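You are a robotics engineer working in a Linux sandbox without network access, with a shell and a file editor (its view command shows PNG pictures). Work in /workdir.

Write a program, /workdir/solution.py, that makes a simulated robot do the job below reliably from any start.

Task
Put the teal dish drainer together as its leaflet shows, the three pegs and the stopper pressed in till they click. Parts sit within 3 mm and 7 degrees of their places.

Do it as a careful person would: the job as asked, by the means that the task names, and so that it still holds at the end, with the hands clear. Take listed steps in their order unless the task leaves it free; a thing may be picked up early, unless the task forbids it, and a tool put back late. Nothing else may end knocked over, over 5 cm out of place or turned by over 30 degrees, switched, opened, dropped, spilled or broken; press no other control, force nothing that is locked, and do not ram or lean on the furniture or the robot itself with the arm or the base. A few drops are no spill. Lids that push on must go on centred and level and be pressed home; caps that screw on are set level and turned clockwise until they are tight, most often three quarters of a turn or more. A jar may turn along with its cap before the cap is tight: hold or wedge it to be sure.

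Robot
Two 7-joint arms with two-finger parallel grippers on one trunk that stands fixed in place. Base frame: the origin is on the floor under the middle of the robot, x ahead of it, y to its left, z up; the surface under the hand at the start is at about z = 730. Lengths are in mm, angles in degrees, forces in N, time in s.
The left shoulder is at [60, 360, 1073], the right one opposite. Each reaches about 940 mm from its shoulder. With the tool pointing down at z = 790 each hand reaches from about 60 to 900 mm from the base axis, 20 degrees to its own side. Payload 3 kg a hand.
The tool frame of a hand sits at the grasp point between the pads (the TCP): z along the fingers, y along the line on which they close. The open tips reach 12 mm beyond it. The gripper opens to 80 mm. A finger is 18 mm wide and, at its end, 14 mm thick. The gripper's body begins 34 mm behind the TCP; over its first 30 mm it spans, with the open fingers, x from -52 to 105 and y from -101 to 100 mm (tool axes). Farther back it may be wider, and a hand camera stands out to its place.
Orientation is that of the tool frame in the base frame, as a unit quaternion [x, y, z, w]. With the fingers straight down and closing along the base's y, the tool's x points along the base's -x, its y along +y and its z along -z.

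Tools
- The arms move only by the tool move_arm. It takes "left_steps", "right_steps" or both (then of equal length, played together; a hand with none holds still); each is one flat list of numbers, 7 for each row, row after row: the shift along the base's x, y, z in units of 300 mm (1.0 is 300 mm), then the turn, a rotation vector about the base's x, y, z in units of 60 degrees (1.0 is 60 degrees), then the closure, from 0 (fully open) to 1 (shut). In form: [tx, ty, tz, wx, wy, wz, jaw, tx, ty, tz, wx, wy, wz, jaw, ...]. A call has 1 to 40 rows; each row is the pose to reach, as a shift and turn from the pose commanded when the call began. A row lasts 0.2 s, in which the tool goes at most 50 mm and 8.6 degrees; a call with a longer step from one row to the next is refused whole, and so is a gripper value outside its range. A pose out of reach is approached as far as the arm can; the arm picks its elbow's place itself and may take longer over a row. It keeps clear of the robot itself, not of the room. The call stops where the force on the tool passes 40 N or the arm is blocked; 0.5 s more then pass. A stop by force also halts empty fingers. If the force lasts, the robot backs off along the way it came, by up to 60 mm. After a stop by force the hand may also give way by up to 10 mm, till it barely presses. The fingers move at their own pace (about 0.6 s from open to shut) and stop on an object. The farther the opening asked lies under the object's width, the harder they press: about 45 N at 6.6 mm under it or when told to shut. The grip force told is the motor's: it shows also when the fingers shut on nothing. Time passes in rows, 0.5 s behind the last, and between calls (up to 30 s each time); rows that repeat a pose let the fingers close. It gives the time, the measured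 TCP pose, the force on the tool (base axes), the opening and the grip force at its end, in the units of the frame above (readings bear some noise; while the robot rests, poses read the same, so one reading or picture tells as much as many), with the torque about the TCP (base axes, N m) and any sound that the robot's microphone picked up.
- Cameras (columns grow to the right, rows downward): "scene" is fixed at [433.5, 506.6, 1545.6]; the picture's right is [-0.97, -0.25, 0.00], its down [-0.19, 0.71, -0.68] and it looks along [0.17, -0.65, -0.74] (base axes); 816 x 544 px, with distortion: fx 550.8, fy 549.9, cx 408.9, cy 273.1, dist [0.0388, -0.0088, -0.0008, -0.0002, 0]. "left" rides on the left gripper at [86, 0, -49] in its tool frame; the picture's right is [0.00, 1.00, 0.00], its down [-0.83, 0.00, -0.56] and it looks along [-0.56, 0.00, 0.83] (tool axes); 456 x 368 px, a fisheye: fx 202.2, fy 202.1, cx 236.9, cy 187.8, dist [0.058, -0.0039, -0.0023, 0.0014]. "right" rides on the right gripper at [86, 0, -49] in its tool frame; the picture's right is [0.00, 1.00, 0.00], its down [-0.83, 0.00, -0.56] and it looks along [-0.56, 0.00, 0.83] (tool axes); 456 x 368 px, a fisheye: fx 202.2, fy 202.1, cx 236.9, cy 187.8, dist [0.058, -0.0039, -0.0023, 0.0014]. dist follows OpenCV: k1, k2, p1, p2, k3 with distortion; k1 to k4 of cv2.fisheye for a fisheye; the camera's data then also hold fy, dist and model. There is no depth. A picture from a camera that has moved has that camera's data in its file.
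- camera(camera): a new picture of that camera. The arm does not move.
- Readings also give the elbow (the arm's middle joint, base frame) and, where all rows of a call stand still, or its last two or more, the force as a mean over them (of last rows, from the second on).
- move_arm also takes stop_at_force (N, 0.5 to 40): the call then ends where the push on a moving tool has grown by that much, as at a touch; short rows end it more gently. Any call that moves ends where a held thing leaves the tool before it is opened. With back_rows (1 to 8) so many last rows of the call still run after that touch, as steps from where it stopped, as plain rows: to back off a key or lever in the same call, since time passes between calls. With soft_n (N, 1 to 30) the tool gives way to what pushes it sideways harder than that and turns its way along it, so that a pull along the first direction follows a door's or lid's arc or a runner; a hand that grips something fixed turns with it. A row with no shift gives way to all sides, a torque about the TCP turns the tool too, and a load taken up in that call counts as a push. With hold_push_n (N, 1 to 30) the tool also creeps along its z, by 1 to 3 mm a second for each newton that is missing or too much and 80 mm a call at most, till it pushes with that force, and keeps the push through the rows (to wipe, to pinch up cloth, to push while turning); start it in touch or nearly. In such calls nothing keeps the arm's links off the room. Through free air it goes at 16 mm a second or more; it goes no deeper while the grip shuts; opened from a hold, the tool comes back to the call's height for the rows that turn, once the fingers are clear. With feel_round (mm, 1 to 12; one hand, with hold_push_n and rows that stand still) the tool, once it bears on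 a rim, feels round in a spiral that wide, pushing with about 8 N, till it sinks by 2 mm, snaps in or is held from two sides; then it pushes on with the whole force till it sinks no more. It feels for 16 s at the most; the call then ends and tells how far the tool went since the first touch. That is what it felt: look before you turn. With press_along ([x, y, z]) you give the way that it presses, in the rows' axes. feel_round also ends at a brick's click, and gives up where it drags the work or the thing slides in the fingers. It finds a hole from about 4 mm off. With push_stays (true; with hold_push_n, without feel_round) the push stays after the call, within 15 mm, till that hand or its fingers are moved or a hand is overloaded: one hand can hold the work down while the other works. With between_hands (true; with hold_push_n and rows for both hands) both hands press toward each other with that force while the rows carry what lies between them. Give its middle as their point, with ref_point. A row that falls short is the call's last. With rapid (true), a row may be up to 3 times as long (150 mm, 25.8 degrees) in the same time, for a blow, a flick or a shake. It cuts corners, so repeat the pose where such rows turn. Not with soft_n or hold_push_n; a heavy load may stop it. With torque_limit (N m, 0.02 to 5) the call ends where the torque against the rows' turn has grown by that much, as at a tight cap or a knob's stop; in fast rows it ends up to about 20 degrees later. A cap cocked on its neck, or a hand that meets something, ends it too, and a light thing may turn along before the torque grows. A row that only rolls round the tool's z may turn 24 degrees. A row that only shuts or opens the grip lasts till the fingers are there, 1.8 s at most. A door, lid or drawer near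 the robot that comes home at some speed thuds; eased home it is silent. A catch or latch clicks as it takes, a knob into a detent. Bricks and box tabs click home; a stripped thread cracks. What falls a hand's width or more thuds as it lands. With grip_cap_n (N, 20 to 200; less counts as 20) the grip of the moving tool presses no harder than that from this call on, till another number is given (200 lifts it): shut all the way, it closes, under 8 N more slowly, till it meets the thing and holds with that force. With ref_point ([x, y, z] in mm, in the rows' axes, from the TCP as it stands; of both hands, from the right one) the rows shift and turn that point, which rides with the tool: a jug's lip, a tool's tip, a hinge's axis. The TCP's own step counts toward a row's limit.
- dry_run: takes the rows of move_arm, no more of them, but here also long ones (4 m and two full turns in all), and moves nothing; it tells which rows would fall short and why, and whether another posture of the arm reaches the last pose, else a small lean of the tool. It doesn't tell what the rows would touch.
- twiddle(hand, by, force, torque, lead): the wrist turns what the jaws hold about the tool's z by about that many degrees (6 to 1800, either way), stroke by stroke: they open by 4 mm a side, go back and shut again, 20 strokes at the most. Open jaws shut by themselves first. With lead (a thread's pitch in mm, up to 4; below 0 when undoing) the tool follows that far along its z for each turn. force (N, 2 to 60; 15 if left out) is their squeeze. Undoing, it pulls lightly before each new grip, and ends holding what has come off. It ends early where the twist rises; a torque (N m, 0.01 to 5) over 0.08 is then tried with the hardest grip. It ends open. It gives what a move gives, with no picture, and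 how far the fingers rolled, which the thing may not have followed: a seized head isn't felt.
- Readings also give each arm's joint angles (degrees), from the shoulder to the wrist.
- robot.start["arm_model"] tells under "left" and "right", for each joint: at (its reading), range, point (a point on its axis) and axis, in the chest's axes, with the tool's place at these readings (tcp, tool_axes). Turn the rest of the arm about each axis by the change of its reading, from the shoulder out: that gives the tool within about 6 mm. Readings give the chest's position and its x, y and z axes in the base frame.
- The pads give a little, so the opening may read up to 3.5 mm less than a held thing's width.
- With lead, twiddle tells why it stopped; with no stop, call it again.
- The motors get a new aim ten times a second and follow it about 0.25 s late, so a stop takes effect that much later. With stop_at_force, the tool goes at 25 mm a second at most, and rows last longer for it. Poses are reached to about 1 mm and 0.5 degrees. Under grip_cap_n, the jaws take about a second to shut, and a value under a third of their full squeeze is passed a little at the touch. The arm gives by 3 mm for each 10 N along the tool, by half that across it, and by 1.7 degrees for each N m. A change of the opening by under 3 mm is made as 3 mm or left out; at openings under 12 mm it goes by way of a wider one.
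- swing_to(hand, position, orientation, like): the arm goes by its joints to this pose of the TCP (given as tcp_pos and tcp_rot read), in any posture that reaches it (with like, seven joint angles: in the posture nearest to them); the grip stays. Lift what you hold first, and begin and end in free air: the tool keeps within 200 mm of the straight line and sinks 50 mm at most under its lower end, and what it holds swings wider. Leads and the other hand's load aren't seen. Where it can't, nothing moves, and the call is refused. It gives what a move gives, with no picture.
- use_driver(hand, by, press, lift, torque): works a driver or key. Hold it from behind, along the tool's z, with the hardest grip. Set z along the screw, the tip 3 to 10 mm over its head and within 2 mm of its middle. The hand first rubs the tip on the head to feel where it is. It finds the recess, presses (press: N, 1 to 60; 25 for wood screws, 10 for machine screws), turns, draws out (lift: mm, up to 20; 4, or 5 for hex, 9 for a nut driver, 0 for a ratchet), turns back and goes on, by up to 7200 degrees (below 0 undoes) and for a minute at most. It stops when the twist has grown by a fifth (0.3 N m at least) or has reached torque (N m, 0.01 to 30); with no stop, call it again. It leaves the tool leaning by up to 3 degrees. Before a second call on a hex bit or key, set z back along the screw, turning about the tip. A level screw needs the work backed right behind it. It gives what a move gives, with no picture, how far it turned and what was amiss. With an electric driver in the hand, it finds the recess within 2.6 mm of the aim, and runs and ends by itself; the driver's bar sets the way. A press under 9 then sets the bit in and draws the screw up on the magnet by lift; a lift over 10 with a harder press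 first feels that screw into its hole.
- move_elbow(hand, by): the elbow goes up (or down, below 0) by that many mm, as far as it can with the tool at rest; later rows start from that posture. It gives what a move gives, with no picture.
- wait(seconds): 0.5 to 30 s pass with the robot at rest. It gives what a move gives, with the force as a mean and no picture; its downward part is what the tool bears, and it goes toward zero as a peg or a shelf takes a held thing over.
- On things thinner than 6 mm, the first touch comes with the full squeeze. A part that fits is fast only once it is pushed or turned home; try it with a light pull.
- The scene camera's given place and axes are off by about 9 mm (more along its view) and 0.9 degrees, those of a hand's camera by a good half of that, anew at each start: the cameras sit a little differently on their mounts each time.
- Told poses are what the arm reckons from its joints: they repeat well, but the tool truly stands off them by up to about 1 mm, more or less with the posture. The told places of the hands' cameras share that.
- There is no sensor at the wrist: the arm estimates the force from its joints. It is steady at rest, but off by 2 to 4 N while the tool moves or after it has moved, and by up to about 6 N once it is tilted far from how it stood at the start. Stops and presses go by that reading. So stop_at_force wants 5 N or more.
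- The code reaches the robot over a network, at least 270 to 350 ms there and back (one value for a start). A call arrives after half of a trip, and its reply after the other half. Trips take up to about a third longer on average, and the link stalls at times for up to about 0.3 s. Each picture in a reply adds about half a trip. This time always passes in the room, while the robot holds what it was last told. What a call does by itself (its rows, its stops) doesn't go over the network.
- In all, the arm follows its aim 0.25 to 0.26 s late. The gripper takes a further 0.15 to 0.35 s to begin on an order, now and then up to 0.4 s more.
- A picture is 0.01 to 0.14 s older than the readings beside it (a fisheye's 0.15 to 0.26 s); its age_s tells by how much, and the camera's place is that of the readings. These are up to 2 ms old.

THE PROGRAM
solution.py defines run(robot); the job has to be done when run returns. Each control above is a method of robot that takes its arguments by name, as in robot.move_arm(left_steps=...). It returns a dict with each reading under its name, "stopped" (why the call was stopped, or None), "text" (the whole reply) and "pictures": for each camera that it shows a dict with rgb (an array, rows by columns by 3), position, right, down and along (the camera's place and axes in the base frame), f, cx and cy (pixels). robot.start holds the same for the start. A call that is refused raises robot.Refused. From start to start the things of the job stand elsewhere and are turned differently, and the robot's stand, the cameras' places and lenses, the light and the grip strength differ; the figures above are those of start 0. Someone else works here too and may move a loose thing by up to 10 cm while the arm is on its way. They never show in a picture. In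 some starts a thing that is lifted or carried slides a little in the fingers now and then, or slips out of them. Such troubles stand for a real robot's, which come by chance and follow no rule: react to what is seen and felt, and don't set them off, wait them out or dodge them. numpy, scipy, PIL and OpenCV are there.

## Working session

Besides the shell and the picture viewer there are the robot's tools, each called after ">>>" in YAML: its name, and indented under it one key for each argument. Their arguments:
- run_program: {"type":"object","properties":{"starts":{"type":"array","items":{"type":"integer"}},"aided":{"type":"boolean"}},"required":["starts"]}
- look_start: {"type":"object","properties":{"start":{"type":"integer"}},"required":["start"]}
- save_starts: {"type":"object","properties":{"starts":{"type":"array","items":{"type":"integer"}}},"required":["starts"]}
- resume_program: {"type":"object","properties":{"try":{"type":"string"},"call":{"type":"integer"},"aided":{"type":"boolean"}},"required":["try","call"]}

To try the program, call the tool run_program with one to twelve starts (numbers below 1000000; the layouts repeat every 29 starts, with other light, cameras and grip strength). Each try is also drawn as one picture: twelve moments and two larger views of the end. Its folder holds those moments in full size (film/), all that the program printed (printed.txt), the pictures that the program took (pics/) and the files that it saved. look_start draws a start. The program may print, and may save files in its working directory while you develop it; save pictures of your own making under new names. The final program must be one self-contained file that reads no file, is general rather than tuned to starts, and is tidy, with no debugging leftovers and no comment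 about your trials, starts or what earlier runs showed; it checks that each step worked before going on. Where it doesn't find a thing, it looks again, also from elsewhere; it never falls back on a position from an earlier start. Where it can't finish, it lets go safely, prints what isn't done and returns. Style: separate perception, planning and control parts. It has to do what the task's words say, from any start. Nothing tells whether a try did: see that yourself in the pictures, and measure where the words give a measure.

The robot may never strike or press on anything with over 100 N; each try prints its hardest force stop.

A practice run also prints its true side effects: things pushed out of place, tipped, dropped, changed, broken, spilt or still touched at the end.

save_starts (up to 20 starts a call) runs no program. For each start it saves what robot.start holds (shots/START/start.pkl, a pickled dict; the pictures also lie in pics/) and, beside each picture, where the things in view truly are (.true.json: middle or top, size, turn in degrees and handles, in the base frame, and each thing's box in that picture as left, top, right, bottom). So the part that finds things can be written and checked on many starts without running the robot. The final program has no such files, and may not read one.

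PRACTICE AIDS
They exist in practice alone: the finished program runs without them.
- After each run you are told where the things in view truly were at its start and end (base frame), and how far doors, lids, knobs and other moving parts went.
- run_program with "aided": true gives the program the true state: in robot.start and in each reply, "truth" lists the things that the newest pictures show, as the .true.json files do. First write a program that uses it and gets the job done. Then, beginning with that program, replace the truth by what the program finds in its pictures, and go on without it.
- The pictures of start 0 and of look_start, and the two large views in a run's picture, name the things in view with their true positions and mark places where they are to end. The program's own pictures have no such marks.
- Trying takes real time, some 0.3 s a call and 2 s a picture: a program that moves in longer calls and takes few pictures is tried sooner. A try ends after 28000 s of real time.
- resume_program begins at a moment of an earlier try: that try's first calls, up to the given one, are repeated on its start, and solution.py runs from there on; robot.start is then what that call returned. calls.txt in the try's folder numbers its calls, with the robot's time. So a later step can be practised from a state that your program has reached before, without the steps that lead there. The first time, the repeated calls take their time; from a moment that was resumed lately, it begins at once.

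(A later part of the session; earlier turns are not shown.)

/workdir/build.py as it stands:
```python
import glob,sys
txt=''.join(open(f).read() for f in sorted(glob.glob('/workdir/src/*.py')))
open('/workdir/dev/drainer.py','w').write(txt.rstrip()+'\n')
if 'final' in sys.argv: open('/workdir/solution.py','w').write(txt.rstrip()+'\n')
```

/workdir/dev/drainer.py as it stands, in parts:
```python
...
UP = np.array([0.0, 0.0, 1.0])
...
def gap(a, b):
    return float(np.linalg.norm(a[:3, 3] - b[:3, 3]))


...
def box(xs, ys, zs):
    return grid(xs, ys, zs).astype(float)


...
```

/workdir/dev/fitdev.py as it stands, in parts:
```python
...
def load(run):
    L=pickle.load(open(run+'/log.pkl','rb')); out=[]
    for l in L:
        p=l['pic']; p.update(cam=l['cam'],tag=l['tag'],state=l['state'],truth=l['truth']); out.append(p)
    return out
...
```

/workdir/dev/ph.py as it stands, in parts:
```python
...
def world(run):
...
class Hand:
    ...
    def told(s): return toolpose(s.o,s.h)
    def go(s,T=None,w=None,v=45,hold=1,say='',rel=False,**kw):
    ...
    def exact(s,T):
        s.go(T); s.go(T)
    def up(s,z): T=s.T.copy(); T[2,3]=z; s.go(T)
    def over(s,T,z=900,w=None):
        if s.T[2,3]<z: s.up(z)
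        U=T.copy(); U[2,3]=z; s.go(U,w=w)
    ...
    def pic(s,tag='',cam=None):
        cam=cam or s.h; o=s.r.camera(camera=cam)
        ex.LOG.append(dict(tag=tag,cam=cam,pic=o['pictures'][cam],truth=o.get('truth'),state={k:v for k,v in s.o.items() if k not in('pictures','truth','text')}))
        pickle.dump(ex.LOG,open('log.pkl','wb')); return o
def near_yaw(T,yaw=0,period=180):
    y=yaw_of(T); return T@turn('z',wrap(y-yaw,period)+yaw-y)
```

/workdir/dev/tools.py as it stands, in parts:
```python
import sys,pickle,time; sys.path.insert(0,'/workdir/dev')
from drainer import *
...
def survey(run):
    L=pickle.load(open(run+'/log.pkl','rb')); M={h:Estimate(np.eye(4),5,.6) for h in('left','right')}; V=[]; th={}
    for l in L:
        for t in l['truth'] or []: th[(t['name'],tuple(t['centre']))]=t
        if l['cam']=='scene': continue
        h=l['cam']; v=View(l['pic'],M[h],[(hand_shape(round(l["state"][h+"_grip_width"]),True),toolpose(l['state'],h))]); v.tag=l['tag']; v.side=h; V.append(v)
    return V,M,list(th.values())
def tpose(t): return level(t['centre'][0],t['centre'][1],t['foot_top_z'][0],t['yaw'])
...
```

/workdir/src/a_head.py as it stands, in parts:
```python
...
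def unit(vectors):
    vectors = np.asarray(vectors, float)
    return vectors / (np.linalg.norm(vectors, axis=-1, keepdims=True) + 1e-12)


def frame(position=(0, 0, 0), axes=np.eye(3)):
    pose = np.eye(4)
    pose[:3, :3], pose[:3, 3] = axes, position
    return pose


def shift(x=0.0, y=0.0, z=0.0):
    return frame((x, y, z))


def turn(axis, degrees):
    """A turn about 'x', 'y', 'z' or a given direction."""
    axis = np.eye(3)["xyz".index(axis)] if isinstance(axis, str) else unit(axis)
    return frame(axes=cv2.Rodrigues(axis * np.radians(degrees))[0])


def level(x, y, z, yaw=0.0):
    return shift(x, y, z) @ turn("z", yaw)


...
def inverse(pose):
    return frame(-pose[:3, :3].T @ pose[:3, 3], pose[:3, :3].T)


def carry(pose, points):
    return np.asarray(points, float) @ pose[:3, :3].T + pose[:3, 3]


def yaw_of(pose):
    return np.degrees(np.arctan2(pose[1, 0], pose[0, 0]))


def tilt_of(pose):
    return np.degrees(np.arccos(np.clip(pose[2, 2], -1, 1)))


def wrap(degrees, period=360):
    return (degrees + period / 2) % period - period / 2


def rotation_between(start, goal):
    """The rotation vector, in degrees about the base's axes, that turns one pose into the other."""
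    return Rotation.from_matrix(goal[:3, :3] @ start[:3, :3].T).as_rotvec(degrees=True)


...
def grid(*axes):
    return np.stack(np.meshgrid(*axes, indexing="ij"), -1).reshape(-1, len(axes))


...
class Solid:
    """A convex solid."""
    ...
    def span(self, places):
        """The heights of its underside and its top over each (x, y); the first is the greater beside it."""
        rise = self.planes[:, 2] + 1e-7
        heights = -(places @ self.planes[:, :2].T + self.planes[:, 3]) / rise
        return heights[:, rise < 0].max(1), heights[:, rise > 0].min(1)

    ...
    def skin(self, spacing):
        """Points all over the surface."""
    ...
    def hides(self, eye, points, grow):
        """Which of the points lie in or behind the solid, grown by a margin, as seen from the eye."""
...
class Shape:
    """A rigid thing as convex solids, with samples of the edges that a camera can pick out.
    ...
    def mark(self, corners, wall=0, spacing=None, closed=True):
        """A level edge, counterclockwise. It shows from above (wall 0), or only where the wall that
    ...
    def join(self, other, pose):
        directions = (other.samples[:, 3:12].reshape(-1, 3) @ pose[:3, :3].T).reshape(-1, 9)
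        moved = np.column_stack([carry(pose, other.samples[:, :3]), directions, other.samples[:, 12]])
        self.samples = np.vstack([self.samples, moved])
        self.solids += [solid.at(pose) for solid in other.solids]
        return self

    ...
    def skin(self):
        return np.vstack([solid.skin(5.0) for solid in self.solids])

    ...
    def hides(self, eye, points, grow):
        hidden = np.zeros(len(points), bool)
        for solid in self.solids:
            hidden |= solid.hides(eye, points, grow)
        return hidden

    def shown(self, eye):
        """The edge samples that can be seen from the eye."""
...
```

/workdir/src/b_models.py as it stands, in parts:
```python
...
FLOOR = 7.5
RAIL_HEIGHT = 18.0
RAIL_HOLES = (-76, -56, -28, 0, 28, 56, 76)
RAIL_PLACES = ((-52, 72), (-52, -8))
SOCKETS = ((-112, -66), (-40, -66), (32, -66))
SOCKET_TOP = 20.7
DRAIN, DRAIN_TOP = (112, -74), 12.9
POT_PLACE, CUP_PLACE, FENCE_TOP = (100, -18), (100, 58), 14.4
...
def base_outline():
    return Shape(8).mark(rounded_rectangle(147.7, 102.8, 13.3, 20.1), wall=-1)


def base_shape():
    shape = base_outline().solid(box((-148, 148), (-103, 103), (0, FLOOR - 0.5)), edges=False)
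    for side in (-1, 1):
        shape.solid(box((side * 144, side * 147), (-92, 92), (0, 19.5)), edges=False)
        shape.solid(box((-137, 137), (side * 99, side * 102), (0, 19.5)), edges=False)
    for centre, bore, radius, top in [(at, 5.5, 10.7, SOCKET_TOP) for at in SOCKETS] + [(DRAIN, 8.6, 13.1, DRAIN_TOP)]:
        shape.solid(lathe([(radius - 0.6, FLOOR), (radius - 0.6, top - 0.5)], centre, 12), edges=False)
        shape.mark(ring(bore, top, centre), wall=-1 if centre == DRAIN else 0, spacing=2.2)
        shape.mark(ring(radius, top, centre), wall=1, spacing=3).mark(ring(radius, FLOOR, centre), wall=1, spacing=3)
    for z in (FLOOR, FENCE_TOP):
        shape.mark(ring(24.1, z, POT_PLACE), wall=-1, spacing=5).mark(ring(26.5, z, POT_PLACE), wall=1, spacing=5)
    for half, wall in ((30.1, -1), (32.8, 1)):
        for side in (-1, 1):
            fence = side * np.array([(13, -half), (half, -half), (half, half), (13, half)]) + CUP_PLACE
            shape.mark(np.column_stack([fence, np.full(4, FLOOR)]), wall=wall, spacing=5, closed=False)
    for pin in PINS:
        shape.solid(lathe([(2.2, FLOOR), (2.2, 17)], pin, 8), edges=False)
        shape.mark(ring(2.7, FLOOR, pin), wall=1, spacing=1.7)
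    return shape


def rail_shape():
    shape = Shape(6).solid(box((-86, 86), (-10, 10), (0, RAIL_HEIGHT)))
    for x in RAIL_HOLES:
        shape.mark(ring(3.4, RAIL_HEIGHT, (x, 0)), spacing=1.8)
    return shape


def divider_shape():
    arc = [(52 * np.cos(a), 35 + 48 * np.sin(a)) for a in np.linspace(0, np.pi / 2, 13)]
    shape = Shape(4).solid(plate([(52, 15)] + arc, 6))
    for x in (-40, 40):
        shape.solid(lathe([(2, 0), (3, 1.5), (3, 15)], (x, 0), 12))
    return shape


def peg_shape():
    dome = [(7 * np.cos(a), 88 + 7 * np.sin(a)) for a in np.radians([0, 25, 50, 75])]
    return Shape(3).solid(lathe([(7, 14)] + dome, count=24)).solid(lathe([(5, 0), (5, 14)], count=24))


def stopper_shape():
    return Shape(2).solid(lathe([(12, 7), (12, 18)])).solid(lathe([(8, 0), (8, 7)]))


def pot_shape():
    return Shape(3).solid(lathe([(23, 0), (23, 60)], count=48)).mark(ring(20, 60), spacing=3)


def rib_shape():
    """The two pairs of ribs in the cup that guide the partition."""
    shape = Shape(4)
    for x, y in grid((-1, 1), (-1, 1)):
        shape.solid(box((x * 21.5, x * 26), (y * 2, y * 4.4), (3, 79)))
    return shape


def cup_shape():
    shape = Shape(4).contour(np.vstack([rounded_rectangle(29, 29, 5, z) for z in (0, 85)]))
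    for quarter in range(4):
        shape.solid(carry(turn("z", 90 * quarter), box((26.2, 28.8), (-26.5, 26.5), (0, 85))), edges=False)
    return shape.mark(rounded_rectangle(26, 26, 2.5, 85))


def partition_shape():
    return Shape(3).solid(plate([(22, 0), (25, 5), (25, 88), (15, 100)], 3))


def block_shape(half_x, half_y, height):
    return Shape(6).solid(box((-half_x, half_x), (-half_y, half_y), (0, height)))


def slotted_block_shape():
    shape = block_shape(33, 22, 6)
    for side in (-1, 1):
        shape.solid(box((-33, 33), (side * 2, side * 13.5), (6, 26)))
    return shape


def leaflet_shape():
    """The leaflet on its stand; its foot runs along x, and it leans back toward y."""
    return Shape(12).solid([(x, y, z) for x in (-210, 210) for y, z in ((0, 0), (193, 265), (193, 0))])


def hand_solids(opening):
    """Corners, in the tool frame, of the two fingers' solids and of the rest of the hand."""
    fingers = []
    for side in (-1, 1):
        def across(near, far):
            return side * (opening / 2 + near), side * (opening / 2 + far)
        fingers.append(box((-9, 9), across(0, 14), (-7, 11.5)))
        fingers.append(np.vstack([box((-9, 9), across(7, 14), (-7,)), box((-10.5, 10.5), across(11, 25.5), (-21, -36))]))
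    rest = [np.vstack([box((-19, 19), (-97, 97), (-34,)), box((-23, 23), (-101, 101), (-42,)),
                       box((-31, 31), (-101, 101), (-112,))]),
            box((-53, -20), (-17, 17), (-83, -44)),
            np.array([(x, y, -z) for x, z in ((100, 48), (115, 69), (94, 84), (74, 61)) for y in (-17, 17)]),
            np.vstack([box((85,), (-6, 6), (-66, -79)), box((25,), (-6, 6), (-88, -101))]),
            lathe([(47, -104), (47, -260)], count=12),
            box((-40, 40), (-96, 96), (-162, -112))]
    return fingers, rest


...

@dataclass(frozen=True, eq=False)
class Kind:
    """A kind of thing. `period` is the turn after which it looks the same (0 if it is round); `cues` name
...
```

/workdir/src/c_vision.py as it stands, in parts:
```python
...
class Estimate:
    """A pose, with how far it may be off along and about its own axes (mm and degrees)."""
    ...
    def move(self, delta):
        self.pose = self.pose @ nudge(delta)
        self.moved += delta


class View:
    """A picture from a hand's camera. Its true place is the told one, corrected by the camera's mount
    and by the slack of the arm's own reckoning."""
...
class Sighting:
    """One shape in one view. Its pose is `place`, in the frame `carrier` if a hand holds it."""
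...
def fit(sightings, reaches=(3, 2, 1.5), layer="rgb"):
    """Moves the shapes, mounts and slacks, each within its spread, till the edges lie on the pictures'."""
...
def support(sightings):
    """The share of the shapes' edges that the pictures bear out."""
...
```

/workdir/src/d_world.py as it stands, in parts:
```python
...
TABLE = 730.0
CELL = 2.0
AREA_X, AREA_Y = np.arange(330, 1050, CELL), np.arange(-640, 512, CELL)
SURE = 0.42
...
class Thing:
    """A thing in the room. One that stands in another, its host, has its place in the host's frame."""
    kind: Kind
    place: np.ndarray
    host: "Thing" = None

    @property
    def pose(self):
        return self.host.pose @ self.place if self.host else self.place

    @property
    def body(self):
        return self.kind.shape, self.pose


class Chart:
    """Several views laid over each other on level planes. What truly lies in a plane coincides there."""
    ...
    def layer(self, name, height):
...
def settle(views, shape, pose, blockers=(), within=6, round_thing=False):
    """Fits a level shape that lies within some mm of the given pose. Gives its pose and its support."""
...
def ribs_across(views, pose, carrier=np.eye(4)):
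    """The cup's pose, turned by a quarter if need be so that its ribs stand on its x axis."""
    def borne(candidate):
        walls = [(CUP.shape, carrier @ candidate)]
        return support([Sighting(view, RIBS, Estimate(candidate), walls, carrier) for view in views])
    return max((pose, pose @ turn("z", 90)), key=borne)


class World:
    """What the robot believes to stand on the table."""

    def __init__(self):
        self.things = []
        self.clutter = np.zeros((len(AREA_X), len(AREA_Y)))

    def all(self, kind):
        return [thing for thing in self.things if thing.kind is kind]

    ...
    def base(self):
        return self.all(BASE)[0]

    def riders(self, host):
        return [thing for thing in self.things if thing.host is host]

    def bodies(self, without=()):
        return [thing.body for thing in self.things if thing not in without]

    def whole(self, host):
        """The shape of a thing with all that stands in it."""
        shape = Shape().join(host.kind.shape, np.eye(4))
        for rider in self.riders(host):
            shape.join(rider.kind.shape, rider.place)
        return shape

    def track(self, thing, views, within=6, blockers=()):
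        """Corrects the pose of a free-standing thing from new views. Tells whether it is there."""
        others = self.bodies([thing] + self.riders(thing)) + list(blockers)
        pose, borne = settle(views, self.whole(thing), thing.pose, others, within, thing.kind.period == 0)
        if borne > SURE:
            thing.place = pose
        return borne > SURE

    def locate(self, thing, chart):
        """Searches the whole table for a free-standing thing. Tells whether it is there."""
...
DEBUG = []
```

```bash
cd /workdir && python3 - <<'E'
s=open('src/b_models.py').read()
s=s.replace("((0, 0), (193, 265), (193, 0))","((0, 0), (141, 265), (188, 0))")
a=s.index("@dataclass(frozen=True, eq=False)\nclass Kind")
s=s[:a]+'''@dataclass(frozen=True)
class Handling:
    """How a part is gripped across its y axis and set in."""
    width: float
    heights: tuple              # of the grasp point over its underside, the best first
    openings: tuple             # to take it with, the best first
    release: float              # opening to let it go with
    entry: float                # how far it sinks from the first touch to its seat
    offsets: tuple = (0,)       # of the grasp point along its x axis
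    clicks: bool = False


@dataclass(frozen=True, eq=False)
class Kind:
    """A kind of thing."""
    name: str
    shape: Shape
    period: float               # the turn after which it looks the same; 0 if it is round
    cues: tuple = ()            # the picture layers and heights by which it is found
    sure: float = 0.5           # the support from which it counts as found
    handling: Handling = None
    riders: tuple = ()          # the parts that come standing in it, with their places
    count: int = 1


STOPPER = Kind("stopper", stopper_shape(), 0, (("edges", 18), ("grey", 14)), 0.55,
               Handling(24, (21,), (44, 32), 28, 7, clicks=True))
RAIL = Kind("rail", rail_shape(), 180, (("edges", RAIL_HEIGHT),), 0.6,
            Handling(20, (15, 17.5), (38, 30, 25), 24, 11, (0, -20, 20, -40, 40, -60, 60)), count=2)
DIVIDER = Kind("divider", divider_shape(), 180, handling=Handling(6, (72.5,), (24, 16), 13, 15))
PEG = Kind("peg", peg_shape(), 0, handling=Handling(14, (72, 80, 88), (34, 24), 22, 14, clicks=True))
POT = Kind("brush pot", pot_shape(), 0, (("edges", 60),), 0.5, Handling(46, (44, 52, 60), (68, 56), 52, 7))
CUP = Kind("cutlery cup", cup_shape(), 90, (("edges", 85),), 0.5, Handling(58, (68, 76, 84), (80, 68), 64, 7))
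PARTITION = Kind("partition", partition_shape(), 180, handling=Handling(3, (80, 90), (24, 14), 13, 76))
DIVIDER_BLOCK = Kind("divider block", block_shape(58, 95, 22), 180, (("edges", 22), ("grey", 55)), 0.55,
                     riders=tuple((DIVIDER, shift(0, y, 7)) for y in range(-80, 81, 40)))
PEG_BLOCK = Kind("peg block", block_shape(62, 18, 20), 180, (("edges", 20), ("grey", 30), ("grey", 55)), 0.55,
                 riders=tuple((PEG, shift(x, 0, 6)) for x in (-45, 0, 45)))
SLOTTED_BLOCK = Kind("slotted block", slotted_block_shape(), 180, (("orange", 40), ("orange", 80)), 0.48,
                     riders=((PARTITION, shift(0, 0, 6)),))
BASE = Kind("base", base_shape(), 360, (("teal", 5),), 0.55)
LEAFLET = Kind("leaflet", leaflet_shape(), 360, (("grey", 2),), 0.35)
LOOSE_KINDS = (CUP, POT, DIVIDER_BLOCK, SLOTTED_BLOCK, RAIL, PEG_BLOCK, STOPPER)
BASE_OUTLINE, RIBS = base_outline(), rib_shape()

# The leaflet's steps in their order: the part, what it goes into, and its seats there.
STEPS = (
    (STOPPER, BASE, [shift(*DRAIN, DRAIN_TOP - 7)]),
    (RAIL, BASE, [shift(*at, FLOOR) for at in RAIL_PLACES]),
    (DIVIDER, BASE, [level(*np.mean(RAIL_PLACES, 0) + (x, 0), FLOOR + 3, 90) for x in RAIL_HOLES[1:-1]]),
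    (PEG, BASE, [shift(*at, SOCKET_TOP - 14) for at in SOCKETS]),
    (POT, BASE, [shift(*POT_PLACE, FLOOR)]),
    (CUP, BASE, [shift(*CUP_PLACE, FLOOR)]),
    (PARTITION, CUP, [shift(0, 0, 3)]),
)


'''
open('src/b_models.py','w').write(s)

s=open('src/d_world.py').read()
s=s.replace('''    host: "Thing" = None
''','''    host: "Thing" = None
    seat: np.ndarray = None     # where it belongs in its host, once it is built in
''')
s=s.replace('''        return [thing for thing in self.things if thing.host is host]
''','''        direct = [thing for thing in self.things if thing.host is host]
        return direct + [rider for thing in direct for rider in self.riders(thing)]
''').replace("shape.join(rider.kind.shape, rider.place)","shape.join(rider.kind.shape, inverse(host.pose) @ rider.pose)")
s=s.replace('''        if borne > SURE:
            thing.place = ribs_across(chart.views, pose) if kind is CUP else pose
        return borne > SURE
''','''        if borne > kind.sure:
            thing.place = ribs_across(chart.views, pose) if kind is CUP else pose
        return borne > kind.sure

    def locate_leaflet(self, chart):
        """Finds the leaflet by the strip along its foot. If it isn't found, it counts as clutter."""
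        guesses = chart.guesses(block_shape(210, 30, 5), LEAFLET.cues, (-125, -55), 3)
        found = [settle(chart.views, LEAFLET.shape, guess @ shift(y=-30), self.bodies(), 8) for guess in guesses]
        pose, borne = max(found, key=lambda pair: pair[1])
        DEBUG.append(("leaflet", [round(b, 2) for _, b in found], pose))
        if borne > LEAFLET.sure:
            self.things.append(Thing(LEAFLET, pose))

    def measure_clutter(self, views):
        """How high things may stand that are no part of the kit: up to where some view sees past them."""
        known = np.zeros(self.clutter.shape, np.uint8)
        for shape, pose in self.bodies():
            cells = (carry(pose, shape.corners)[:, 1::-1] - [AREA_Y[0], AREA_X[0]]) / CELL
            cv2.fillConvexPoly(known, cv2.convexHull(cells.round().astype(np.int32)), 1)
        unknown = ndimage.distance_transform_edt(1 - known) * CELL > 14
        chart, standing = Chart(views, self.bodies()), unknown
        self.clutter[:] = 0
        for height, top in itertools.pairwise((3, 14, 28, 44, 62, 85, 115, 150, 270)):
            filled = ndimage.binary_opening(chart.layer("foreign", height) > 0.5)
            standing = ndimage.binary_dilation(standing, iterations=2) & filled & unknown
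            self.clutter[standing] = top
''')
s=s.replace('''class World:''','''def calibrate(views, guess):
    """Fits the base and the cameras' mounts together. Gives the base's pose and its support in each view."""
    place = Estimate(guess, (30, 30, 2), (0.05, 0.05, 10))
    fit([Sighting(view, BASE_OUTLINE, place, hand_margin=8) for view in views], (20, 12, 8, 4), "teal")
    either_way = [Estimate(place.pose @ turn("z", yaw), (5, 5, 2), (0.05, 0.05, 3)) for yaw in (0, 180)]
    place = max(either_way, key=lambda way: support([Sighting(view, BASE.shape, way) for view in views]))
    for view in views:
        view.slack = Estimate(np.eye(4), 0.3, 0.05)
    sightings = [Sighting(view, BASE.shape, place) for view in views]
    fit(sightings, (4, 3, 2, 1.5, 1.5))
    for view in views:
        view.slack.fix()
        view.mount.fix()
    return place.pose, [support([sighting]) for sighting in sightings if len(sighting.points) > 150]


class World:''')
open('src/d_world.py','w').write(s)
s=open('src/c_vision.py').read()
s=s.replace('''        self.moved += delta
''','''        self.moved += delta

    def fix(self):
        self.spread[:], self.moved[:] = 1e-7, 0
''')
open('src/c_vision.py','w').write(s)
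E
cat > src/e_plan.py <<'E'
# ======================================================================================================
# Planning: reach, clearance, routes, grasps and viewpoints
# ======================================================================================================

SIDES = {"left": 1, "right": -1}
SHOULDERS = {side: np.array([60.0, 360.0 * sign, 1073.0]) for side, sign in SIDES.items()}
UPPER_ARM, FOREARM, WRIST_OFFSET, TOOL_LENGTH = 326.0, 393.0, 88.0, 207.0
LONGEST_REACH = 712.0
ROLL_RANGE, ROLL_MIDDLE = 150.0, -45.0      # of the left hand's yaw against the arm's bearing
DOWN = turn("y", 180)
CAMERA = frame((86, 0, -49), np.array([[0, 1, 0], [-0.8277, 0, -0.5612], [-0.5612, 0, 0.8277]]).T)
MARGINS = (1, 2, 4, 8, 13)
SAG = 22.0                                  # room under a carried part, in case it slides in the fingers
ARM_GAP = 25.0


def tool_pose(position, yaw=0.0, lean=0.0):
    """The hand pointing down with its camera behind it; a lean swings the fingers forward."""
    return level(*position, yaw) @ turn("y", -lean) @ DOWN


def raised(pose, by):
    return shift(z=by) @ pose


def at_height(pose, z):
    return raised(pose, z - pose[2, 3])


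def rest_pose(side):
    return tool_pose((450, 430 * SIDES[side], 1050))


def wrist_of(side, pose):
    """The wrist's centre, in the posture that brings it nearest to the shoulder."""
    axis = pose[:3, 2]
    flange = pose[:3, 3] - TOOL_LENGTH * axis
    inward = SHOULDERS[side] - flange
    return flange + WRIST_OFFSET * unit(inward - (inward @ axis) * axis)


def heading(side, pose):
    """The hand's yaw, counted so that the last joint has no stop between two reachable headings."""
    x, y = (pose[:3, 3] - SHOULDERS[side])[:2]
    middle = np.degrees(np.arctan2(y, x)) + ROLL_MIDDLE * SIDES[side]
    upright = (pose @ DOWN)[:3, :3]
    yaw = np.degrees(np.arctan2(upright[1, 0] - upright[0, 1], upright[0, 0] + upright[1, 1]))
    return middle + wrap(yaw - middle), abs(wrap(yaw - middle))


def strain(side, pose):
    """How near the arm is to its limits: 0 at ease, up to 2 at the limits, infinite beyond them."""
    stretch, twist = np.linalg.norm(wrist_of(side, pose) - SHOULDERS[side]), heading(side, pose)[1]
    if not 240 < stretch < LONGEST_REACH or twist > ROLL_RANGE:
        return np.inf
    return max(0, 1 - (LONGEST_REACH - stretch) / 40) + max(0, 1 - (ROLL_RANGE - twist) / 30)


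def arm_spheres(side, pose):
    """Centres and radii of spheres that enclose the hand and the forearm."""
    hand = np.array([(0, -30, -15, 38), (0, 30, -15, 38), (95, 0, -65, 32), (-35, 0, -63, 28), (0, -50, -137, 58),
                     (0, 50, -137, 58), (0, 0, -TOOL_LENGTH, 75)] + [(0, y, -73, 48) for y in (-70, -25, 25, 70)])
    wrist, shoulder = wrist_of(side, pose), SHOULDERS[side]
    length, line = np.linalg.norm(wrist - shoulder), unit(wrist - shoulder)
    along = min(UPPER_ARM, (length ** 2 + UPPER_ARM ** 2 - FOREARM ** 2) / (2 * length))
    elbow = shoulder + along * line + np.sqrt(UPPER_ARM ** 2 - along ** 2) * unit(UP - line[2] * line)
    return np.vstack([carry(pose, hand[:, :3]), np.linspace(wrist, elbow, 5)]), np.append(hand[:, 3], [75] * 5)


def arm_gap(spheres, others):
    distances = np.linalg.norm(spheres[0][:, None] - others[0], axis=2)
    return (distances - spheres[1][:, None] - others[1]).min()


@cache
def hand_points(opening):
    """Points on the fingers, and on the rest of the hand."""
    fingers, rest = hand_solids(opening)
    return np.vstack([Solid(corners).skin(2.5) for corners in fingers]), palm_points()


@cache
def palm_points():
    return np.vstack([Solid(corners).skin(7.0) for corners in hand_solids(0)[1]])


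class Relief:
    """The height of everything on the table, in cells of a millimetre."""
    ORIGIN, SIZE = np.array([250, -750]), np.array([950, 1400])

    def __init__(self, world, without=()):
        heights = np.zeros(self.SIZE, np.float32)
        clutter = np.kron(ndimage.maximum_filter(world.clutter, 5), np.ones((int(CELL), int(CELL))))
        x, y = (np.array([AREA_X[0], AREA_Y[0]]) - self.ORIGIN).astype(int)
        heights[x:x + clutter.shape[0], y:y + clutter.shape[1]] = clutter
        heights += TABLE
        for shape, pose in world.bodies(without):
            for solid in (solid.at(pose) for solid in shape.solids):
                low, high = self.cells(solid.corners.min(0)), self.cells(solid.corners.max(0))
                cells = grid(np.arange(low[0], high[0] + 1), np.arange(low[1], high[1] + 1))
                under, top = solid.span(cells + self.ORIGIN)
                np.maximum.at(heights, tuple(cells[top >= under].T), top[top >= under].astype(np.float32))
        self.grown = {}
        for smaller, margin in itertools.pairwise((0,) + MARGINS):
            disc = cv2.getStructuringElement(cv2.MORPH_ELLIPSE, (2 * (margin - smaller) + 1,) * 2)
            heights = self.grown[margin] = cv2.dilate(heights, disc)

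    def cells(self, points):
        return np.clip(np.round(points[..., :2] - self.ORIGIN).astype(int), 0, self.SIZE - 1)

    def room(self, points, headroom):
        """The widest of the margins that the points keep to all sides; 0 if they keep none."""
        cells, lowest = tuple(self.cells(points).T), points[:, 2] - headroom
        return next((margin for margin in MARGINS[::-1] if (lowest > self.grown[margin][cells]).all()), 0)

    def crowding(self, pose, opening):
        """A cost for how tightly the hand fits at a pose, and on the way straight down to it."""
        fingers, rest = hand_points(round(opening))
        finger_room = self.room(carry(pose, fingers), 1.0)
        palm_room = finger_room and self.room(carry(pose, rest), 4.0)
        return 3 / finger_room + 12 / palm_room if palm_room >= 4 else np.inf


def glide(side, start, goal, stride=45.0):
    """The poses on a straight move, a row apart, turning the way that the last joint allows."""
    yaws = heading(side, start)[0], heading(side, goal)[0]
    first, last = (turn("z", -yaw) @ pose for yaw, pose in zip(yaws, (start, goal)))
    swing = rotation_between(first, last)
    count = int(max(gap(start, goal) / stride, (abs(yaws[1] - yaws[0]) + np.linalg.norm(swing)) / 7.5)) + 1
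    poses = []
    for share in np.arange(1, count + 1) / count:
        pose = turn("z", np.interp(share, (0, 1), yaws)) @ turn(swing, share * np.linalg.norm(swing)) @ first
        poses.append(frame(start[:3, 3] + share * (goal - start)[:3, 3], pose[:3, :3]))
    return poses


def route(side, start, goal, relief, opening, other_arm, load=None):
    """Corners of a way that goes straight up from the start, across clear of everything, and straight down
    to the goal; None if there is none. `load` holds the points of a carried part, in the tool frame."""
    hand = np.vstack(hand_points(round(opening)))[::3]

    def free(corners):
        if not all(np.isfinite(strain(side, pose)) for pose in corners[1:]):
            return False
        for pose in [corners[0]] + [p for pair in itertools.pairwise(corners) for p in glide(side, *pair, 15)]:
            if relief.room(carry(pose, hand), 15) < 8 or arm_gap(arm_spheres(side, pose), other_arm) < ARM_GAP:
                return False
            if load is not None and relief.room(carry(pose, load), SAG) < 8:
                return False
            if np.linalg.norm(wrist_of(side, pose) - SHOULDERS[side]) > LONGEST_REACH + 3:
                return False
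        return True

    def drawn_in(pose, by):
        return frame(by * unit((SHOULDERS[side] - pose[:3, 3]) * [1, 1, 0])) @ pose

    ends = start[2, 3], goal[2, 3]
    for detour in (0, 80, 160):
        for z in np.arange(min(ends), max(*ends, 1010) + 20, 15):
            first, last = at_height(start, max(z, ends[0])), at_height(goal, max(z, ends[1]))
            corners = [first, drawn_in(first, detour), drawn_in(last, detour), last] if detour else [first, last]
            if free(corners):
                return corners + [goal]
    return None


@dataclass
class Transfer:
    """One way to take a part and to put it somewhere."""
    cost: float
    side: str
    part: Thing
    grip: np.ndarray        # the tool's pose in the part's frame
    roll: float             # how far the hand rolls about its x axis to take the part, which then aligns with it
    opening: float
    goal: np.ndarray        # the part's pose in the end, in the frame of its new host
    seat: np.ndarray = None

    @property
    def taking(self):
        return self.part.pose @ self.grip @ turn("x", self.roll)


def grips(kind):
    """The ways to hold a kind of part, each with a cost."""
    handling = kind.handling
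    for spin, lean in grid(np.arange(0, 360, kind.period or 15), (0, -10, 10, -20, 20, -30, 30)):
        for (rank, height), offset in itertools.product(enumerate(handling.heights), handling.offsets):
            cost = 0.5 * rank + abs(lean) / 12 + abs(offset) / 25
            yield cost, shift(offset) @ tool_pose((0, 0, height), spin, lean)


class Judge:
    """Rates poses of the hands over one relief, and remembers its ratings."""

    def __init__(self, relief):
        self.relief, self.known = relief, {}

    def cost(self, side, pose, opening):
        key = side, opening, (pose.round(2) + 0.0).tobytes()
        if key not in self.known:
            cost = strain(side, pose) + strain(side, raised(pose, 70))
            self.known[key] = cost + self.relief.crowding(pose, opening) if np.isfinite(cost) else cost
        return self.known[key]

    def takings(self, part):
        """The feasible ways to take a part: cost, side, grip, roll and opening."""
        rolls = (0, -10, 10, -17, 17) if part.kind is RAIL else (0,)
        for (cost, grip), side, roll in itertools.product(grips(part.kind), SIDES, rolls):
            pose = part.pose @ grip @ turn("x", roll)
            spare = [(self.cost(side, pose, opening) + 0.6 * rank, opening)
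                     for rank, opening in enumerate(part.kind.handling.openings)
                     if opening > part.kind.handling.width + abs(roll) / 2]
            crowding, opening = min(spare)
            if np.isfinite(crowding):
                away = max(0, -pose[1, 3] * SIDES[side]) / 100
                yield cost + crowding + away + abs(roll) / 3, side, grip, roll, opening

    def setting(self, side, kind, grip, host_pose, seat, yaw_before):
        """The best way round for a held part to go into a seat: its cost and the part's place there."""
        ways = []
        for spin in np.arange(0, 360, 180 if kind.period else 15):
            goal = seat @ turn("z", spin)
            pose = host_pose @ goal @ grip
            cost = self.cost(side, pose, kind.handling.release)
            ways.append((cost + abs(heading(side, pose)[0] - yaw_before) / 150 if np.isfinite(cost) else cost, goal))
        return min(ways, key=lambda way: way[0])


def transfers(world, parts, host, seats):
    """The ways to bring one of the parts into one of the seats, the best first."""
    judge, found = Judge(Relief(world)), []
    for part in parts:
        for cost, side, grip, roll, opening in judge.takings(part):
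            yaw = heading(side, part.pose @ grip)[0]
            for seat in seats:
                more, goal = judge.setting(side, part.kind, grip, host.pose, seat, yaw)
                if np.isfinite(more):
                    found.append(Transfer(cost + more, side, part, grip, roll, opening, goal, seat))
    return sorted(found, key=lambda transfer: transfer.cost)


def aimed(target, yaw, lean, distance, below_axis=0.0):
    """The tool's pose at which its camera has the target that far off, some degrees under its axis."""
    camera = tool_pose((0, 0, 0), yaw, lean) @ CAMERA
    sight = (camera @ turn("x", -below_axis))[:3, 2]
    return tool_pose(np.asarray(target) - distance * sight - camera[:3, 3], yaw, lean)


def viewpoints(side, part, pose, blockers, relief, other_arm):
    """Poses from which a hand's camera sees much of a part that the other hand holds, the best first."""
    middle = carry(pose, (0, 0, 0.4 * part.shape.corners[:, 2].max()))
    found = []
    for yaw, (lean, below_axis), distance in itertools.product(range(-180, 180, 15), ((10, -5), (28, 0)), (270, 320, 380)):
        tool = aimed(middle, yaw, lean, distance, below_axis)
        cost = strain(side, tool)
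        if np.isinf(cost) or arm_gap(arm_spheres(side, tool), other_arm) < ARM_GAP + 10:
            continue
        if relief.room(carry(tool, np.vstack(hand_points(80))), 20) < MARGINS[-1]:
            continue
        eye = (tool @ CAMERA)[:3, 3]
        points = carry(pose, part.shape.shown(carry(inverse(pose), eye))[:, :3])
        seen = np.mean(~np.any([shape.hides(carry(inverse(at), eye), carry(inverse(at), points), 1)
                                for shape, at in blockers], axis=0))
        sideways = abs(unit((eye - middle)[:2]) @ other_arm_closing(blockers)[:2])
        found.append((cost + distance / 100 - 4 * seen - 2.5 * min(sideways, 0.85), tool))
    return [tool for _, tool in sorted(found, key=lambda pair: pair[0])]


def other_arm_closing(blockers):
    return blockers[0][1][:3, 1]


E
python3 build.py; cat >> dev/tools.py <<'E'
def build_world(run):
    V,M,T=survey(run); W=World()
    g=Chart([v for v in V if v.tag=='over']).guesses(BASE.shape,BASE.cues,(0,180),1)[0]
    p,b=calibrate(V,g); W.things.append(Thing(BASE,p)); ch=Chart(V)
    for k in LOOSE_KINDS:
        for _ in range(k.count):
            t=Thing(k,level(0,0,0)); W.things+=[t]+[Thing(a,p,t) for a,p in k.riders]; W.locate(t,ch)
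    W.locate_leaflet(ch); W.measure_clutter(V)
    return W,T,b
def dump_world(W,f): pickle.dump(([(t.kind.name,t.place,W.things.index(t.host) if t.host else None) for t in W.things],W.clutter),open(f,'wb'))
KINDS={k.name:k for k in list(globals().values()) if isinstance(k,Kind)}
def load_world(f):
    L,c=pickle.load(open(f,'rb')); W=World(); W.clutter=c
    W.things=[Thing(KINDS[n],p) for n,p,h in L]
    for t,(n,p,h) in zip(W.things,L): t.host=None if h is None else W.things[h]
    return W
E
mkdir -p worlds; cat > /tmp/t13.py <<'E'
from tools import *
for s in range(100,110):
    t0=time.time(); W,T,b=build_world(f'runs/008_start{s}'); dump_world(W,f'worlds/{s%29}.pkl')
    tb=[t for t in T if t['name']=='drainer base'][0]
    print(s,round(gap(W.base.pose,tpose(tb)),1),round(wrap(yaw_of(W.base.pose)-tb['yaw']),1),round(min(b),2),DEBUG[-1][1],DEBUG[-1][2][:3,3],[t['centre'] for t in T if 'leaf' in t['name']],round(time.time()-t0))
E
./py /tmp/t13.py
```

```text
100 1.0 0.3 0.83 [0.62, 0.48, 0.4] [855.91 -83.41 732.62] [[948.0, -79.0, 863.0]] 25
101 0.8 -0.1 0.81 [0.71, 0.24, 0.23] [935.65 -29.88 732.45] [] 24
102 0.8 -0.6 0.83 [0.21, 0.2, 0.22] [995.69  84.82 729.75] [] 25
103 0.5 -0.5 0.86 [0.24, 0.69, 0.18] [885.68 -30.3  731.58] [[979.0, -30.0, 863.0]] 25
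104 1.0 0.3 0.82 [0.22, 0.2, 0.65] [874.78 -44.94 732.36] [[968.0, -45.0, 863.0]] 25
105 0.6 -0.0 0.8 [0.2, 0.2, 0.18] [978.8  -62.3  730.11] [[975.0, -61.0, 863.0]] 24
106 1.4 -0.4 0.78 [0.23, 0.24, 0.26] [996.13  69.57 729.82] [[978.0, -39.0, 863.0]] 22
107 1.3 0.4 0.84 [0.7, 0.42, 0.24] [885.11  20.3  732.17] [[979.0, 20.0, 863.0]] 25
108 1.4 0.0 0.77 [0.74, 0.22, 0.43] [933.73  19.77 732.41] [[1029.0, 20.0, 863.0]] 25
109 0.9 0.1 0.81 [0.23, 0.21, 0.61] [885.71 -29.71 731.95] [[979.0, -30.0, 863.0]] 24
```

```bash
cd /workdir && python3 - <<'E'
s=open('src/b_models.py').read()
s=s.replace("((0, 0), (141, 265), (188, 0))","((0, 2.5), (140, 265), (188, 2.5))")
s=s.replace('''def hand_solids(''','''def leaflet_foot_shape():
    return Shape().solid(box((-210, 210), (0, 50), (0, 5)), edges=False).mark([(-210, 0, 2), (210, 0, 2)], closed=False)


def hand_solids(''').replace('360, (("grey", 2),), 0.35)','360, (("edges", 2), ("grey", 2)), 0.45)')
open('src/b_models.py','w').write(s)
s=open('src/d_world.py').read()
s=s.replace("block_shape(210, 30, 5), LEAFLET.cues","leaflet_foot_shape(), LEAFLET.cues").replace("guess @ shift(y=-30), self","guess, self")
open('src/d_world.py','w').write(s)
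E
python3 build.py; ./py /tmp/t13.py; cat > /tmp/t14.py <<'E'
from tools import *
import sys
for s in map(int,sys.argv[1:]):
    W=load_world(f'worlds/{s}.pkl'); o=f'{s}: '; t0=time.time()
    for kind,hk,seats in STEPS:
        seats=list(seats); host=W.all(hk)[0]
        while seats:
            parts=[t for t in W.all(kind) if t.seat is None]
            tr=transfers(W,parts,host,seats[:1])
            if tr:
                t=tr[0]; p=t.part; g=t.grip; lean=tilt_of(g@DOWN); oth='left' if t.side=='right' else 'right'
                r=route(t.side,raised(t.taking,5),raised(host.pose@t.goal@g,25),Relief(W,[p]),p.kind.handling.width,arm_spheres(oth,rest_pose(oth)),carry(inverse(g),kind.shape.skin))
                o+=f"{kind.name[:3]} {t.side[0]}{t.cost:.1f}"+(f"/l{lean:.0f}" if lean>1 else '')+(f"/r{t.roll}" if t.roll else '')+(f"/o{g[0,3]:.0f}" if g[0,3] else '')+(' NOROUTE' if r is None else '')+' '; goal=t.goal
            else: p=parts[0]; goal=seats[0]; o+=f'{kind.name[:3]} NONE{p.pose[:2,3].round()} '
            p.host,p.place,p.seat=host,goal,seats.pop(0)
    print(o,round(time.time()-t0))
E
./py /tmp/t14.py 13 14 15 16 17 18 19 20 21 22
```

```text
100 1.0 0.3 0.83 [0.72, 0.49, 0.46] [855.1  -83.61 731.59] [[948.0, -79.0, 863.0]] 26
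101 0.8 -0.1 0.81 [0.8, 0.19, 0.18] [934.28 -30.08 731.4 ] [] 27
102 0.8 -0.6 0.83 [0.77, 0.42, 0.48] [883.61  68.42 731.3 ] [] 27
103 0.5 -0.5 0.86 [0.79, 0.27, 0.28] [884.48 -30.47 730.91] [[979.0, -30.0, 863.0]] 27
104 1.0 0.3 0.82 [0.74, 0.19, 0.26] [873.79 -45.1  731.45] [[968.0, -45.0, 863.0]] 27
105 0.6 -0.0 0.8 [0.78, 0.3, 0.16] [879.62 -62.48 731.09] [[975.0, -61.0, 863.0]] 25
106 1.4 -0.4 0.78 [0.77, 0.34, 0.35] [883.11 -42.05 730.49] [[978.0, -39.0, 863.0]] 26
107 1.3 0.4 0.84 [0.77, 0.49, 0.2] [884.01  20.27 730.75] [[979.0, 20.0, 863.0]] 27
108 1.4 0.0 0.77 [0.81, 0.22, 0.1] [932.72  19.73 730.99] [[1029.0, 20.0, 863.0]] 29
109 0.9 0.1 0.81 [0.74, 0.4, 0.16] [884.76 -29.9  731.52] [[979.0, -30.0, 863.0]] 28
13: sto r3.7 rai NONE[453.  55.] rai l8.5/r-10 div l3.4 div l4.7 div l4.7 div l4.7 div l4.3 peg r2.5 peg r2.9 peg r3.3/l10 bru r2.5 cut r2.7 par r3.0  8
14: sto r3.7 rai NONE[884. -58.] rai NONE[884. -58.] div l3.0 div l5.4 div l5.8 div l5.8 div NONE[801. 209.] peg r3.7/l10 peg r3.3/l10 peg r3.4/l10 bru r2.5 cut r2.8 par r3.5  7
15: sto r3.7 rai NONE[771. 146.] rai NONE[846. 233.] div l3.0 div l4.3 div l5.8 div l7.7 div l5.4 peg r4.3/l20 peg r5.1/l30 peg l5.0/l30 bru r2.5 cut r2.7 par r3.4  6
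16: sto r5.7 rai NONE[773.  61.] rai NONE[843.  37.] div l3.0 div l5.8 div l5.8 div l5.8 div l3.9 peg r2.5 peg r2.5 peg r3.3/l10 bru r2.5 cut r2.6 par r3.5  7
17: sto r3.7 rai NONE[805.  53.] rai l9.7/r-10 div l3.2 div l4.5 div l6.0 div l6.0 div l4.5 peg r2.5 peg r2.5 peg r3.0 bru r2.9 cut r3.1 par r3.2  6
18: sto r4.1 rai NONE[792.  58.] rai NONE[845. -68.] div r3.6 div r5.0 div l5.6 div l5.6 div l3.8 peg r2.5 peg r2.5 peg r3.1 bru r2.5 cut r2.6 par r3.5  7
19: sto r3.7 rai NONE[805.  50.] rai NONE[804.  50.] div r4.3 div l4.9 div l4.4 div r7.3 div l5.5 peg r3.7/l10 peg r3.7/l10 peg r3.7/l10 bru r2.5 cut r2.5 par r3.5  6
20: sto r3.7 rai l8.7/o20 rai l5.8/l10 div l3.4 div l6.2 div l6.2 div l5.8 div l7.2 peg r3.3/l10 peg r4.1/l10 peg r4.5/l20 bru r2.5 cut r2.5 par r3.0  6
21: sto r3.7 rai l9.5/l30 rai l6.6/l10/o40 div l2.9 div l5.7 div l5.3 div l5.7 div l5.3 peg r3.0 peg r3.1 peg r3.3/l10 bru r4.9/l20 cut r2.9 par r3.3  6
22: sto r3.7 rai NONE[778.  65.] rai NONE[838.  55.] div l3.4 div l4.6 div l6.1 div l6.1 div l5.8 peg r3.4/l10 peg r3.9/l10 peg r4.2/l20 bru r2.5 cut r3.0 par r3.0  6
```

```bash
cd /workdir && python3 - <<'E'
s=open('src/b_models.py').read()
s=s.replace("(side * 144, side * 147), (-92, 92), (0, 19.5)","(side * 145, side * 147.5), (-96, 96), (0, 19.7)").replace("(-137, 137), (side * 99, side * 102), (0, 19.5)","(-141, 141), (side * 100, side * 102.5), (0, 19.7)")
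open('src/b_models.py','w').write(s)
s=open('src/e_plan.py').read()
s=s.replace("self.cost(side, pose, kind.handling.release)","self.cost(side, pose, kind.handling.width + 1)")
open('src/e_plan.py','w').write(s)
E
python3 build.py; ./py /tmp/t14.py 13 14 15 16 17 18 19 20 21 22
```

```text
13: sto r3.0 rai l3.7 rai l8.5/r-10 div l3.4 div l3.9 div l3.9 div l3.9 div l3.6 peg r2.5 peg r2.9 peg r3.3/l10 bru r2.5 cut r2.7 par r2.7  8
14: sto r3.0 rai NONE[884. -58.] rai NONE[884. -58.] div l3.0 div l3.2 div l3.6 div l4.3 div l3.9 peg r3.7/l10 peg r3.3/l10 peg r3.4/l10 bru r2.5 cut r2.8 par r3.1  7
15: sto r3.0 rai l4.0 rai NONE[846. 233.] div l3.0 div l3.5 div l3.5 div l3.5 div l3.9 peg r4.3/l20 peg r5.1/l30 peg l5.0/l30 bru r2.5 cut r2.7 par r3.1  6
16: sto r4.9 rai l5.2 rai NONE[843.  37.] div l3.0 div l3.5 div l3.5 div l3.5 div l3.1 peg r2.5 peg r2.5 peg r3.3/l10 bru r2.5 cut r2.6 par r3.1  8
17: sto r3.0 rai l11.0/r-10 rai l9.7/r-10 div l3.2 div l4.5 div l3.8 div l3.8 div l3.4 peg r2.5 peg r2.5 peg r3.0 bru r2.9 cut r3.1 par r2.8  7
18: sto r3.3 rai l7.3/l10/o20 rai NONE[845. -68.] div r3.6 div r4.2 div l3.4 div l3.4 div l3.0 peg r2.5 peg r2.5 peg r3.1 bru r2.5 cut r2.6 par r3.1  8
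19: sto r3.0 rai NONE[805.  50.] rai NONE[804.  50.] div r4.3 div l4.1 div l3.6 div l4.4 div l4.0 peg r3.7/l10 peg r3.7/l10 peg r3.7/l10 bru r2.5 cut r2.5 par r3.2  7
20: sto r3.0 rai l7.1/l10 rai l5.8/l10 div l3.4 div l4.7 div l4.7 div l4.3 div l5.7 peg r3.3/l10 peg r4.1/l10 peg r4.5/l20 bru r2.5 cut r2.5 par r2.6  7
21: sto r3.0 rai l7.6/l20/o20 rai l6.6/l10/o40 div l2.9 div l4.2 div l3.1 div l4.2 div l3.1 peg r3.0 peg r3.1 peg r3.3/l10 bru r4.9/l20 cut r2.9 par r3.0  7
22: sto r3.0 rai l4.9 rai NONE[838.  55.] div l3.4 div l4.6 div l4.6 div l4.6 div l4.3 peg r3.4/l10 peg r3.9/l10 peg r4.2/l20 bru r2.5 cut r3.0 par r2.6  7
```

```bash
cd /workdir
cp /tmp/t14.py dev/t_plan.py; cp /tmp/t13.py dev/t_world.py; cat > solution.py <<'E'
import sys; sys.path.insert(0,'/workdir/dev')
from ph import *
def run(robot):
    W=load_world('/workdir/worlds/13.pkl'); L=Hand(robot,'left')
    S=near_yaw(max((t.pose for t in W.all(RAIL)),key=lambda p:p[0,3]),-90)@turn('z',90)
    def rep(t): print(t,L.told[:3,3],round(yaw_of(L.told@DOWN),1),'F',L.o['left_wrist_force'],L.o['stopped'],L.o.get('heard',''))
    for w,lean,f,dx,dy,rz in ((60,25,6,-50,0,0),(60,25,10,-40,30,15),(0,10,6,20,20,0)):
        T=S@shift(3,0,18)@tool_pose((0,0,0),0,lean)@shift(-9,0,-12)
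        L.over(T,850,w=w); L.exact(raised(T,8)); L.go(raised(L.T,-11),stop_at_force=5,v=2); print('touch',L.told[2,3]-T[2,3]); rep('')
        c=S[:3,3]; Mv=shift(dx,dy)@frame(c)@turn('z',rz)@frame(-c)
        L.go(hold=4,hold_push_n=f,press_along=[0,0,-1]); rep('pressed')
        L.go(Mv@L.told,v=8,hold=2,hold_push_n=f,press_along=[0,0,-1]); rep('dragged')
        S=Mv@S; L.up(830); o=L.pic('after'); print('want',S[:2,3],yaw_of(S)-90,[ (t['centre'],t['yaw'],t['tilt']) for t in o['truth'] if 'rail' in t['name'] and t['centre'][0]>600])
E
(for i in $(seq 60); do ps -eo rss,pcpu,cmd --sort=-rss | head -3 | cut -c1-150; sleep 2; done > /tmp/ps.log &) 
```

```text
(no output)
```

>>> resume_program:
  try: "runs/008_start100"
  call: 47
  aided: true

```text
start 100: the program ran to its end; ended at 119 s after 26 calls; force stops 1, the hardest at 40 N; side effects: none; picture: runs/014_start100/film.png
truly, at the start (base frame, mm): drainer base middle [651.0, -32.0, 740.0], turned -87.0 degrees; bamboo rail middle [452.0, 55.0, 739.0], turned 92.0 degrees; bamboo rail middle [850.0, 277.0, 739.0], turned -92.0 degrees; plate divider middle [521.0, 263.0, 778.0], turned -86.0 degrees; plate divider middle [561.0, 265.0, 778.0], turned -86.0 degrees; plate divider middle [601.0, 268.0, 778.0], turned -86.0 degrees; plate divider middle [641.0, 271.0, 778.0], turned -86.0 degrees; plate divider middle [681.0, 274.0, 778.0], turned -86.0 degrees; cutlery cup middle [642.0, -294.0, 772.0], turned 129.0 degrees; cup partition middle [771.0, -296.0, 786.0], turned -75.0 degrees; brush pot middle [469.0, -389.0, 760.0], turned 11.0 degrees; glass peg middle [799.0, -122.0, 783.0], turned -87.0 degrees; glass peg middle [802.0, -167.0, 783.0], turned -87.0 degrees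; glass peg middle [805.0, -212.0, 783.0], turned -87.0 degrees; drain stopper middle [789.0, -383.0, 739.0], turned -23.0 degrees; divider block middle [601.0, 268.0, 741.0], turned -86.0 degrees
truly, at the end (base frame, mm): drainer base middle [651.0, -32.0, 740.0], turned -87.0 degrees; bamboo rail middle [452.0, 55.0, 739.0], turned 92.0 degrees; bamboo rail middle [786.0, 327.0, 739.0], turned -78.0 degrees; plate divider middle [483.0, 256.0, 778.0], turned -84.0 degrees; plate divider middle [523.0, 260.0, 778.0], turned -84.0 degrees; plate divider middle [563.0, 264.0, 778.0], turned -84.0 degrees; plate divider middle [603.0, 268.0, 778.0], turned -84.0 degrees; plate divider middle [638.0, 271.0, 779.0], turned -84.0 degrees; cutlery cup middle [642.0, -294.0, 772.0], turned 129.0 degrees; cup partition middle [771.0, -296.0, 786.0], turned -75.0 degrees; brush pot middle [469.0, -389.0, 760.0], turned 11.0 degrees; glass peg middle [799.0, -122.0, 783.0], turned -87.0 degrees; glass peg middle [802.0, -167.0, 783.0], turned -87.0 degrees; glass peg middle [805.0, -212.0, 783.0], turned -87.0 degrees; drain stopper middle [789.0, -383.0, 739.0], turned -23.0 degrees; divider block middle [562.0, 264.0, 741.0], turned -84.0 degrees
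touch -0.013893437150954924
 [857.2 275.7 763.2] -1.8 F [-0.2, 0.1, 0.8] stopped in row 7 (left hand): the force on the tool changed by as much as was asked; the commanded pose now lies on the row's line, as far along as the tool got 
pressed [857.5 275.5 763.3] -1.8 F [0.9, -0.5, 4.6] None 
dragged [808.6 276.1 763.2] -1.6 F [3.1, 1.1, 5.2] None 
want [800.27 276.55] -91.958856252962 [([805.0, 277.0, 739.0], -92.0, 0)]
 err [ 1.75  0.36 32.59] F [-0.7, -0.1, 0.3] Tq [0.03, -0.04, -0.18] w 60.0  after the stop); the commanded pose is now the measured one 
touch 0.18610656284897686
 [806.5 275.5 763.4] -1.8 F [0.2, -0.4, 0.9] stopped in row 7 (left hand): the force on the tool changed by as much as was asked; the commanded pose now lies on the row's line, as far along as the tool got 
pressed [807.  275.5 763.2] -1.8 F [-4.0, 0.7, 9.8] None 
dragged [768.6 306.5 763.2] 13.1 F [2.5, -1.1, 10.0] None 
want [760.27 306.55] -76.958856252962 [([767.0, 308.0, 739.0], -78.0, 0)]
touch 0.08483772780505205
 [769.8 309.1 762. ] 13.0 F [-0.5, 0.5, 1.0] stopped in row 7 (left hand): the force on the tool changed by as much as was asked; the commanded pose now lies on the row's line, as far along as the tool got 
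pressed [770. 309. 762.] 13.0 F [-2.4, 0.8, 6.5] None 
dragged [790.1 328.2 761.8] 13.0 F [-1.5, -2.1, 7.3] None 
want [780.27 326.55] -76.958856252962 [([786.0, 327.0, 739.0], -78.0, 0)]
```

```bash
sort -rn /tmp/ps.log | head -2; free -m
```

```text
               total        used        free      shared  buff/cache   available
Mem:            3984         343        3531          13         329        3641
Swap:              0           0           0
```

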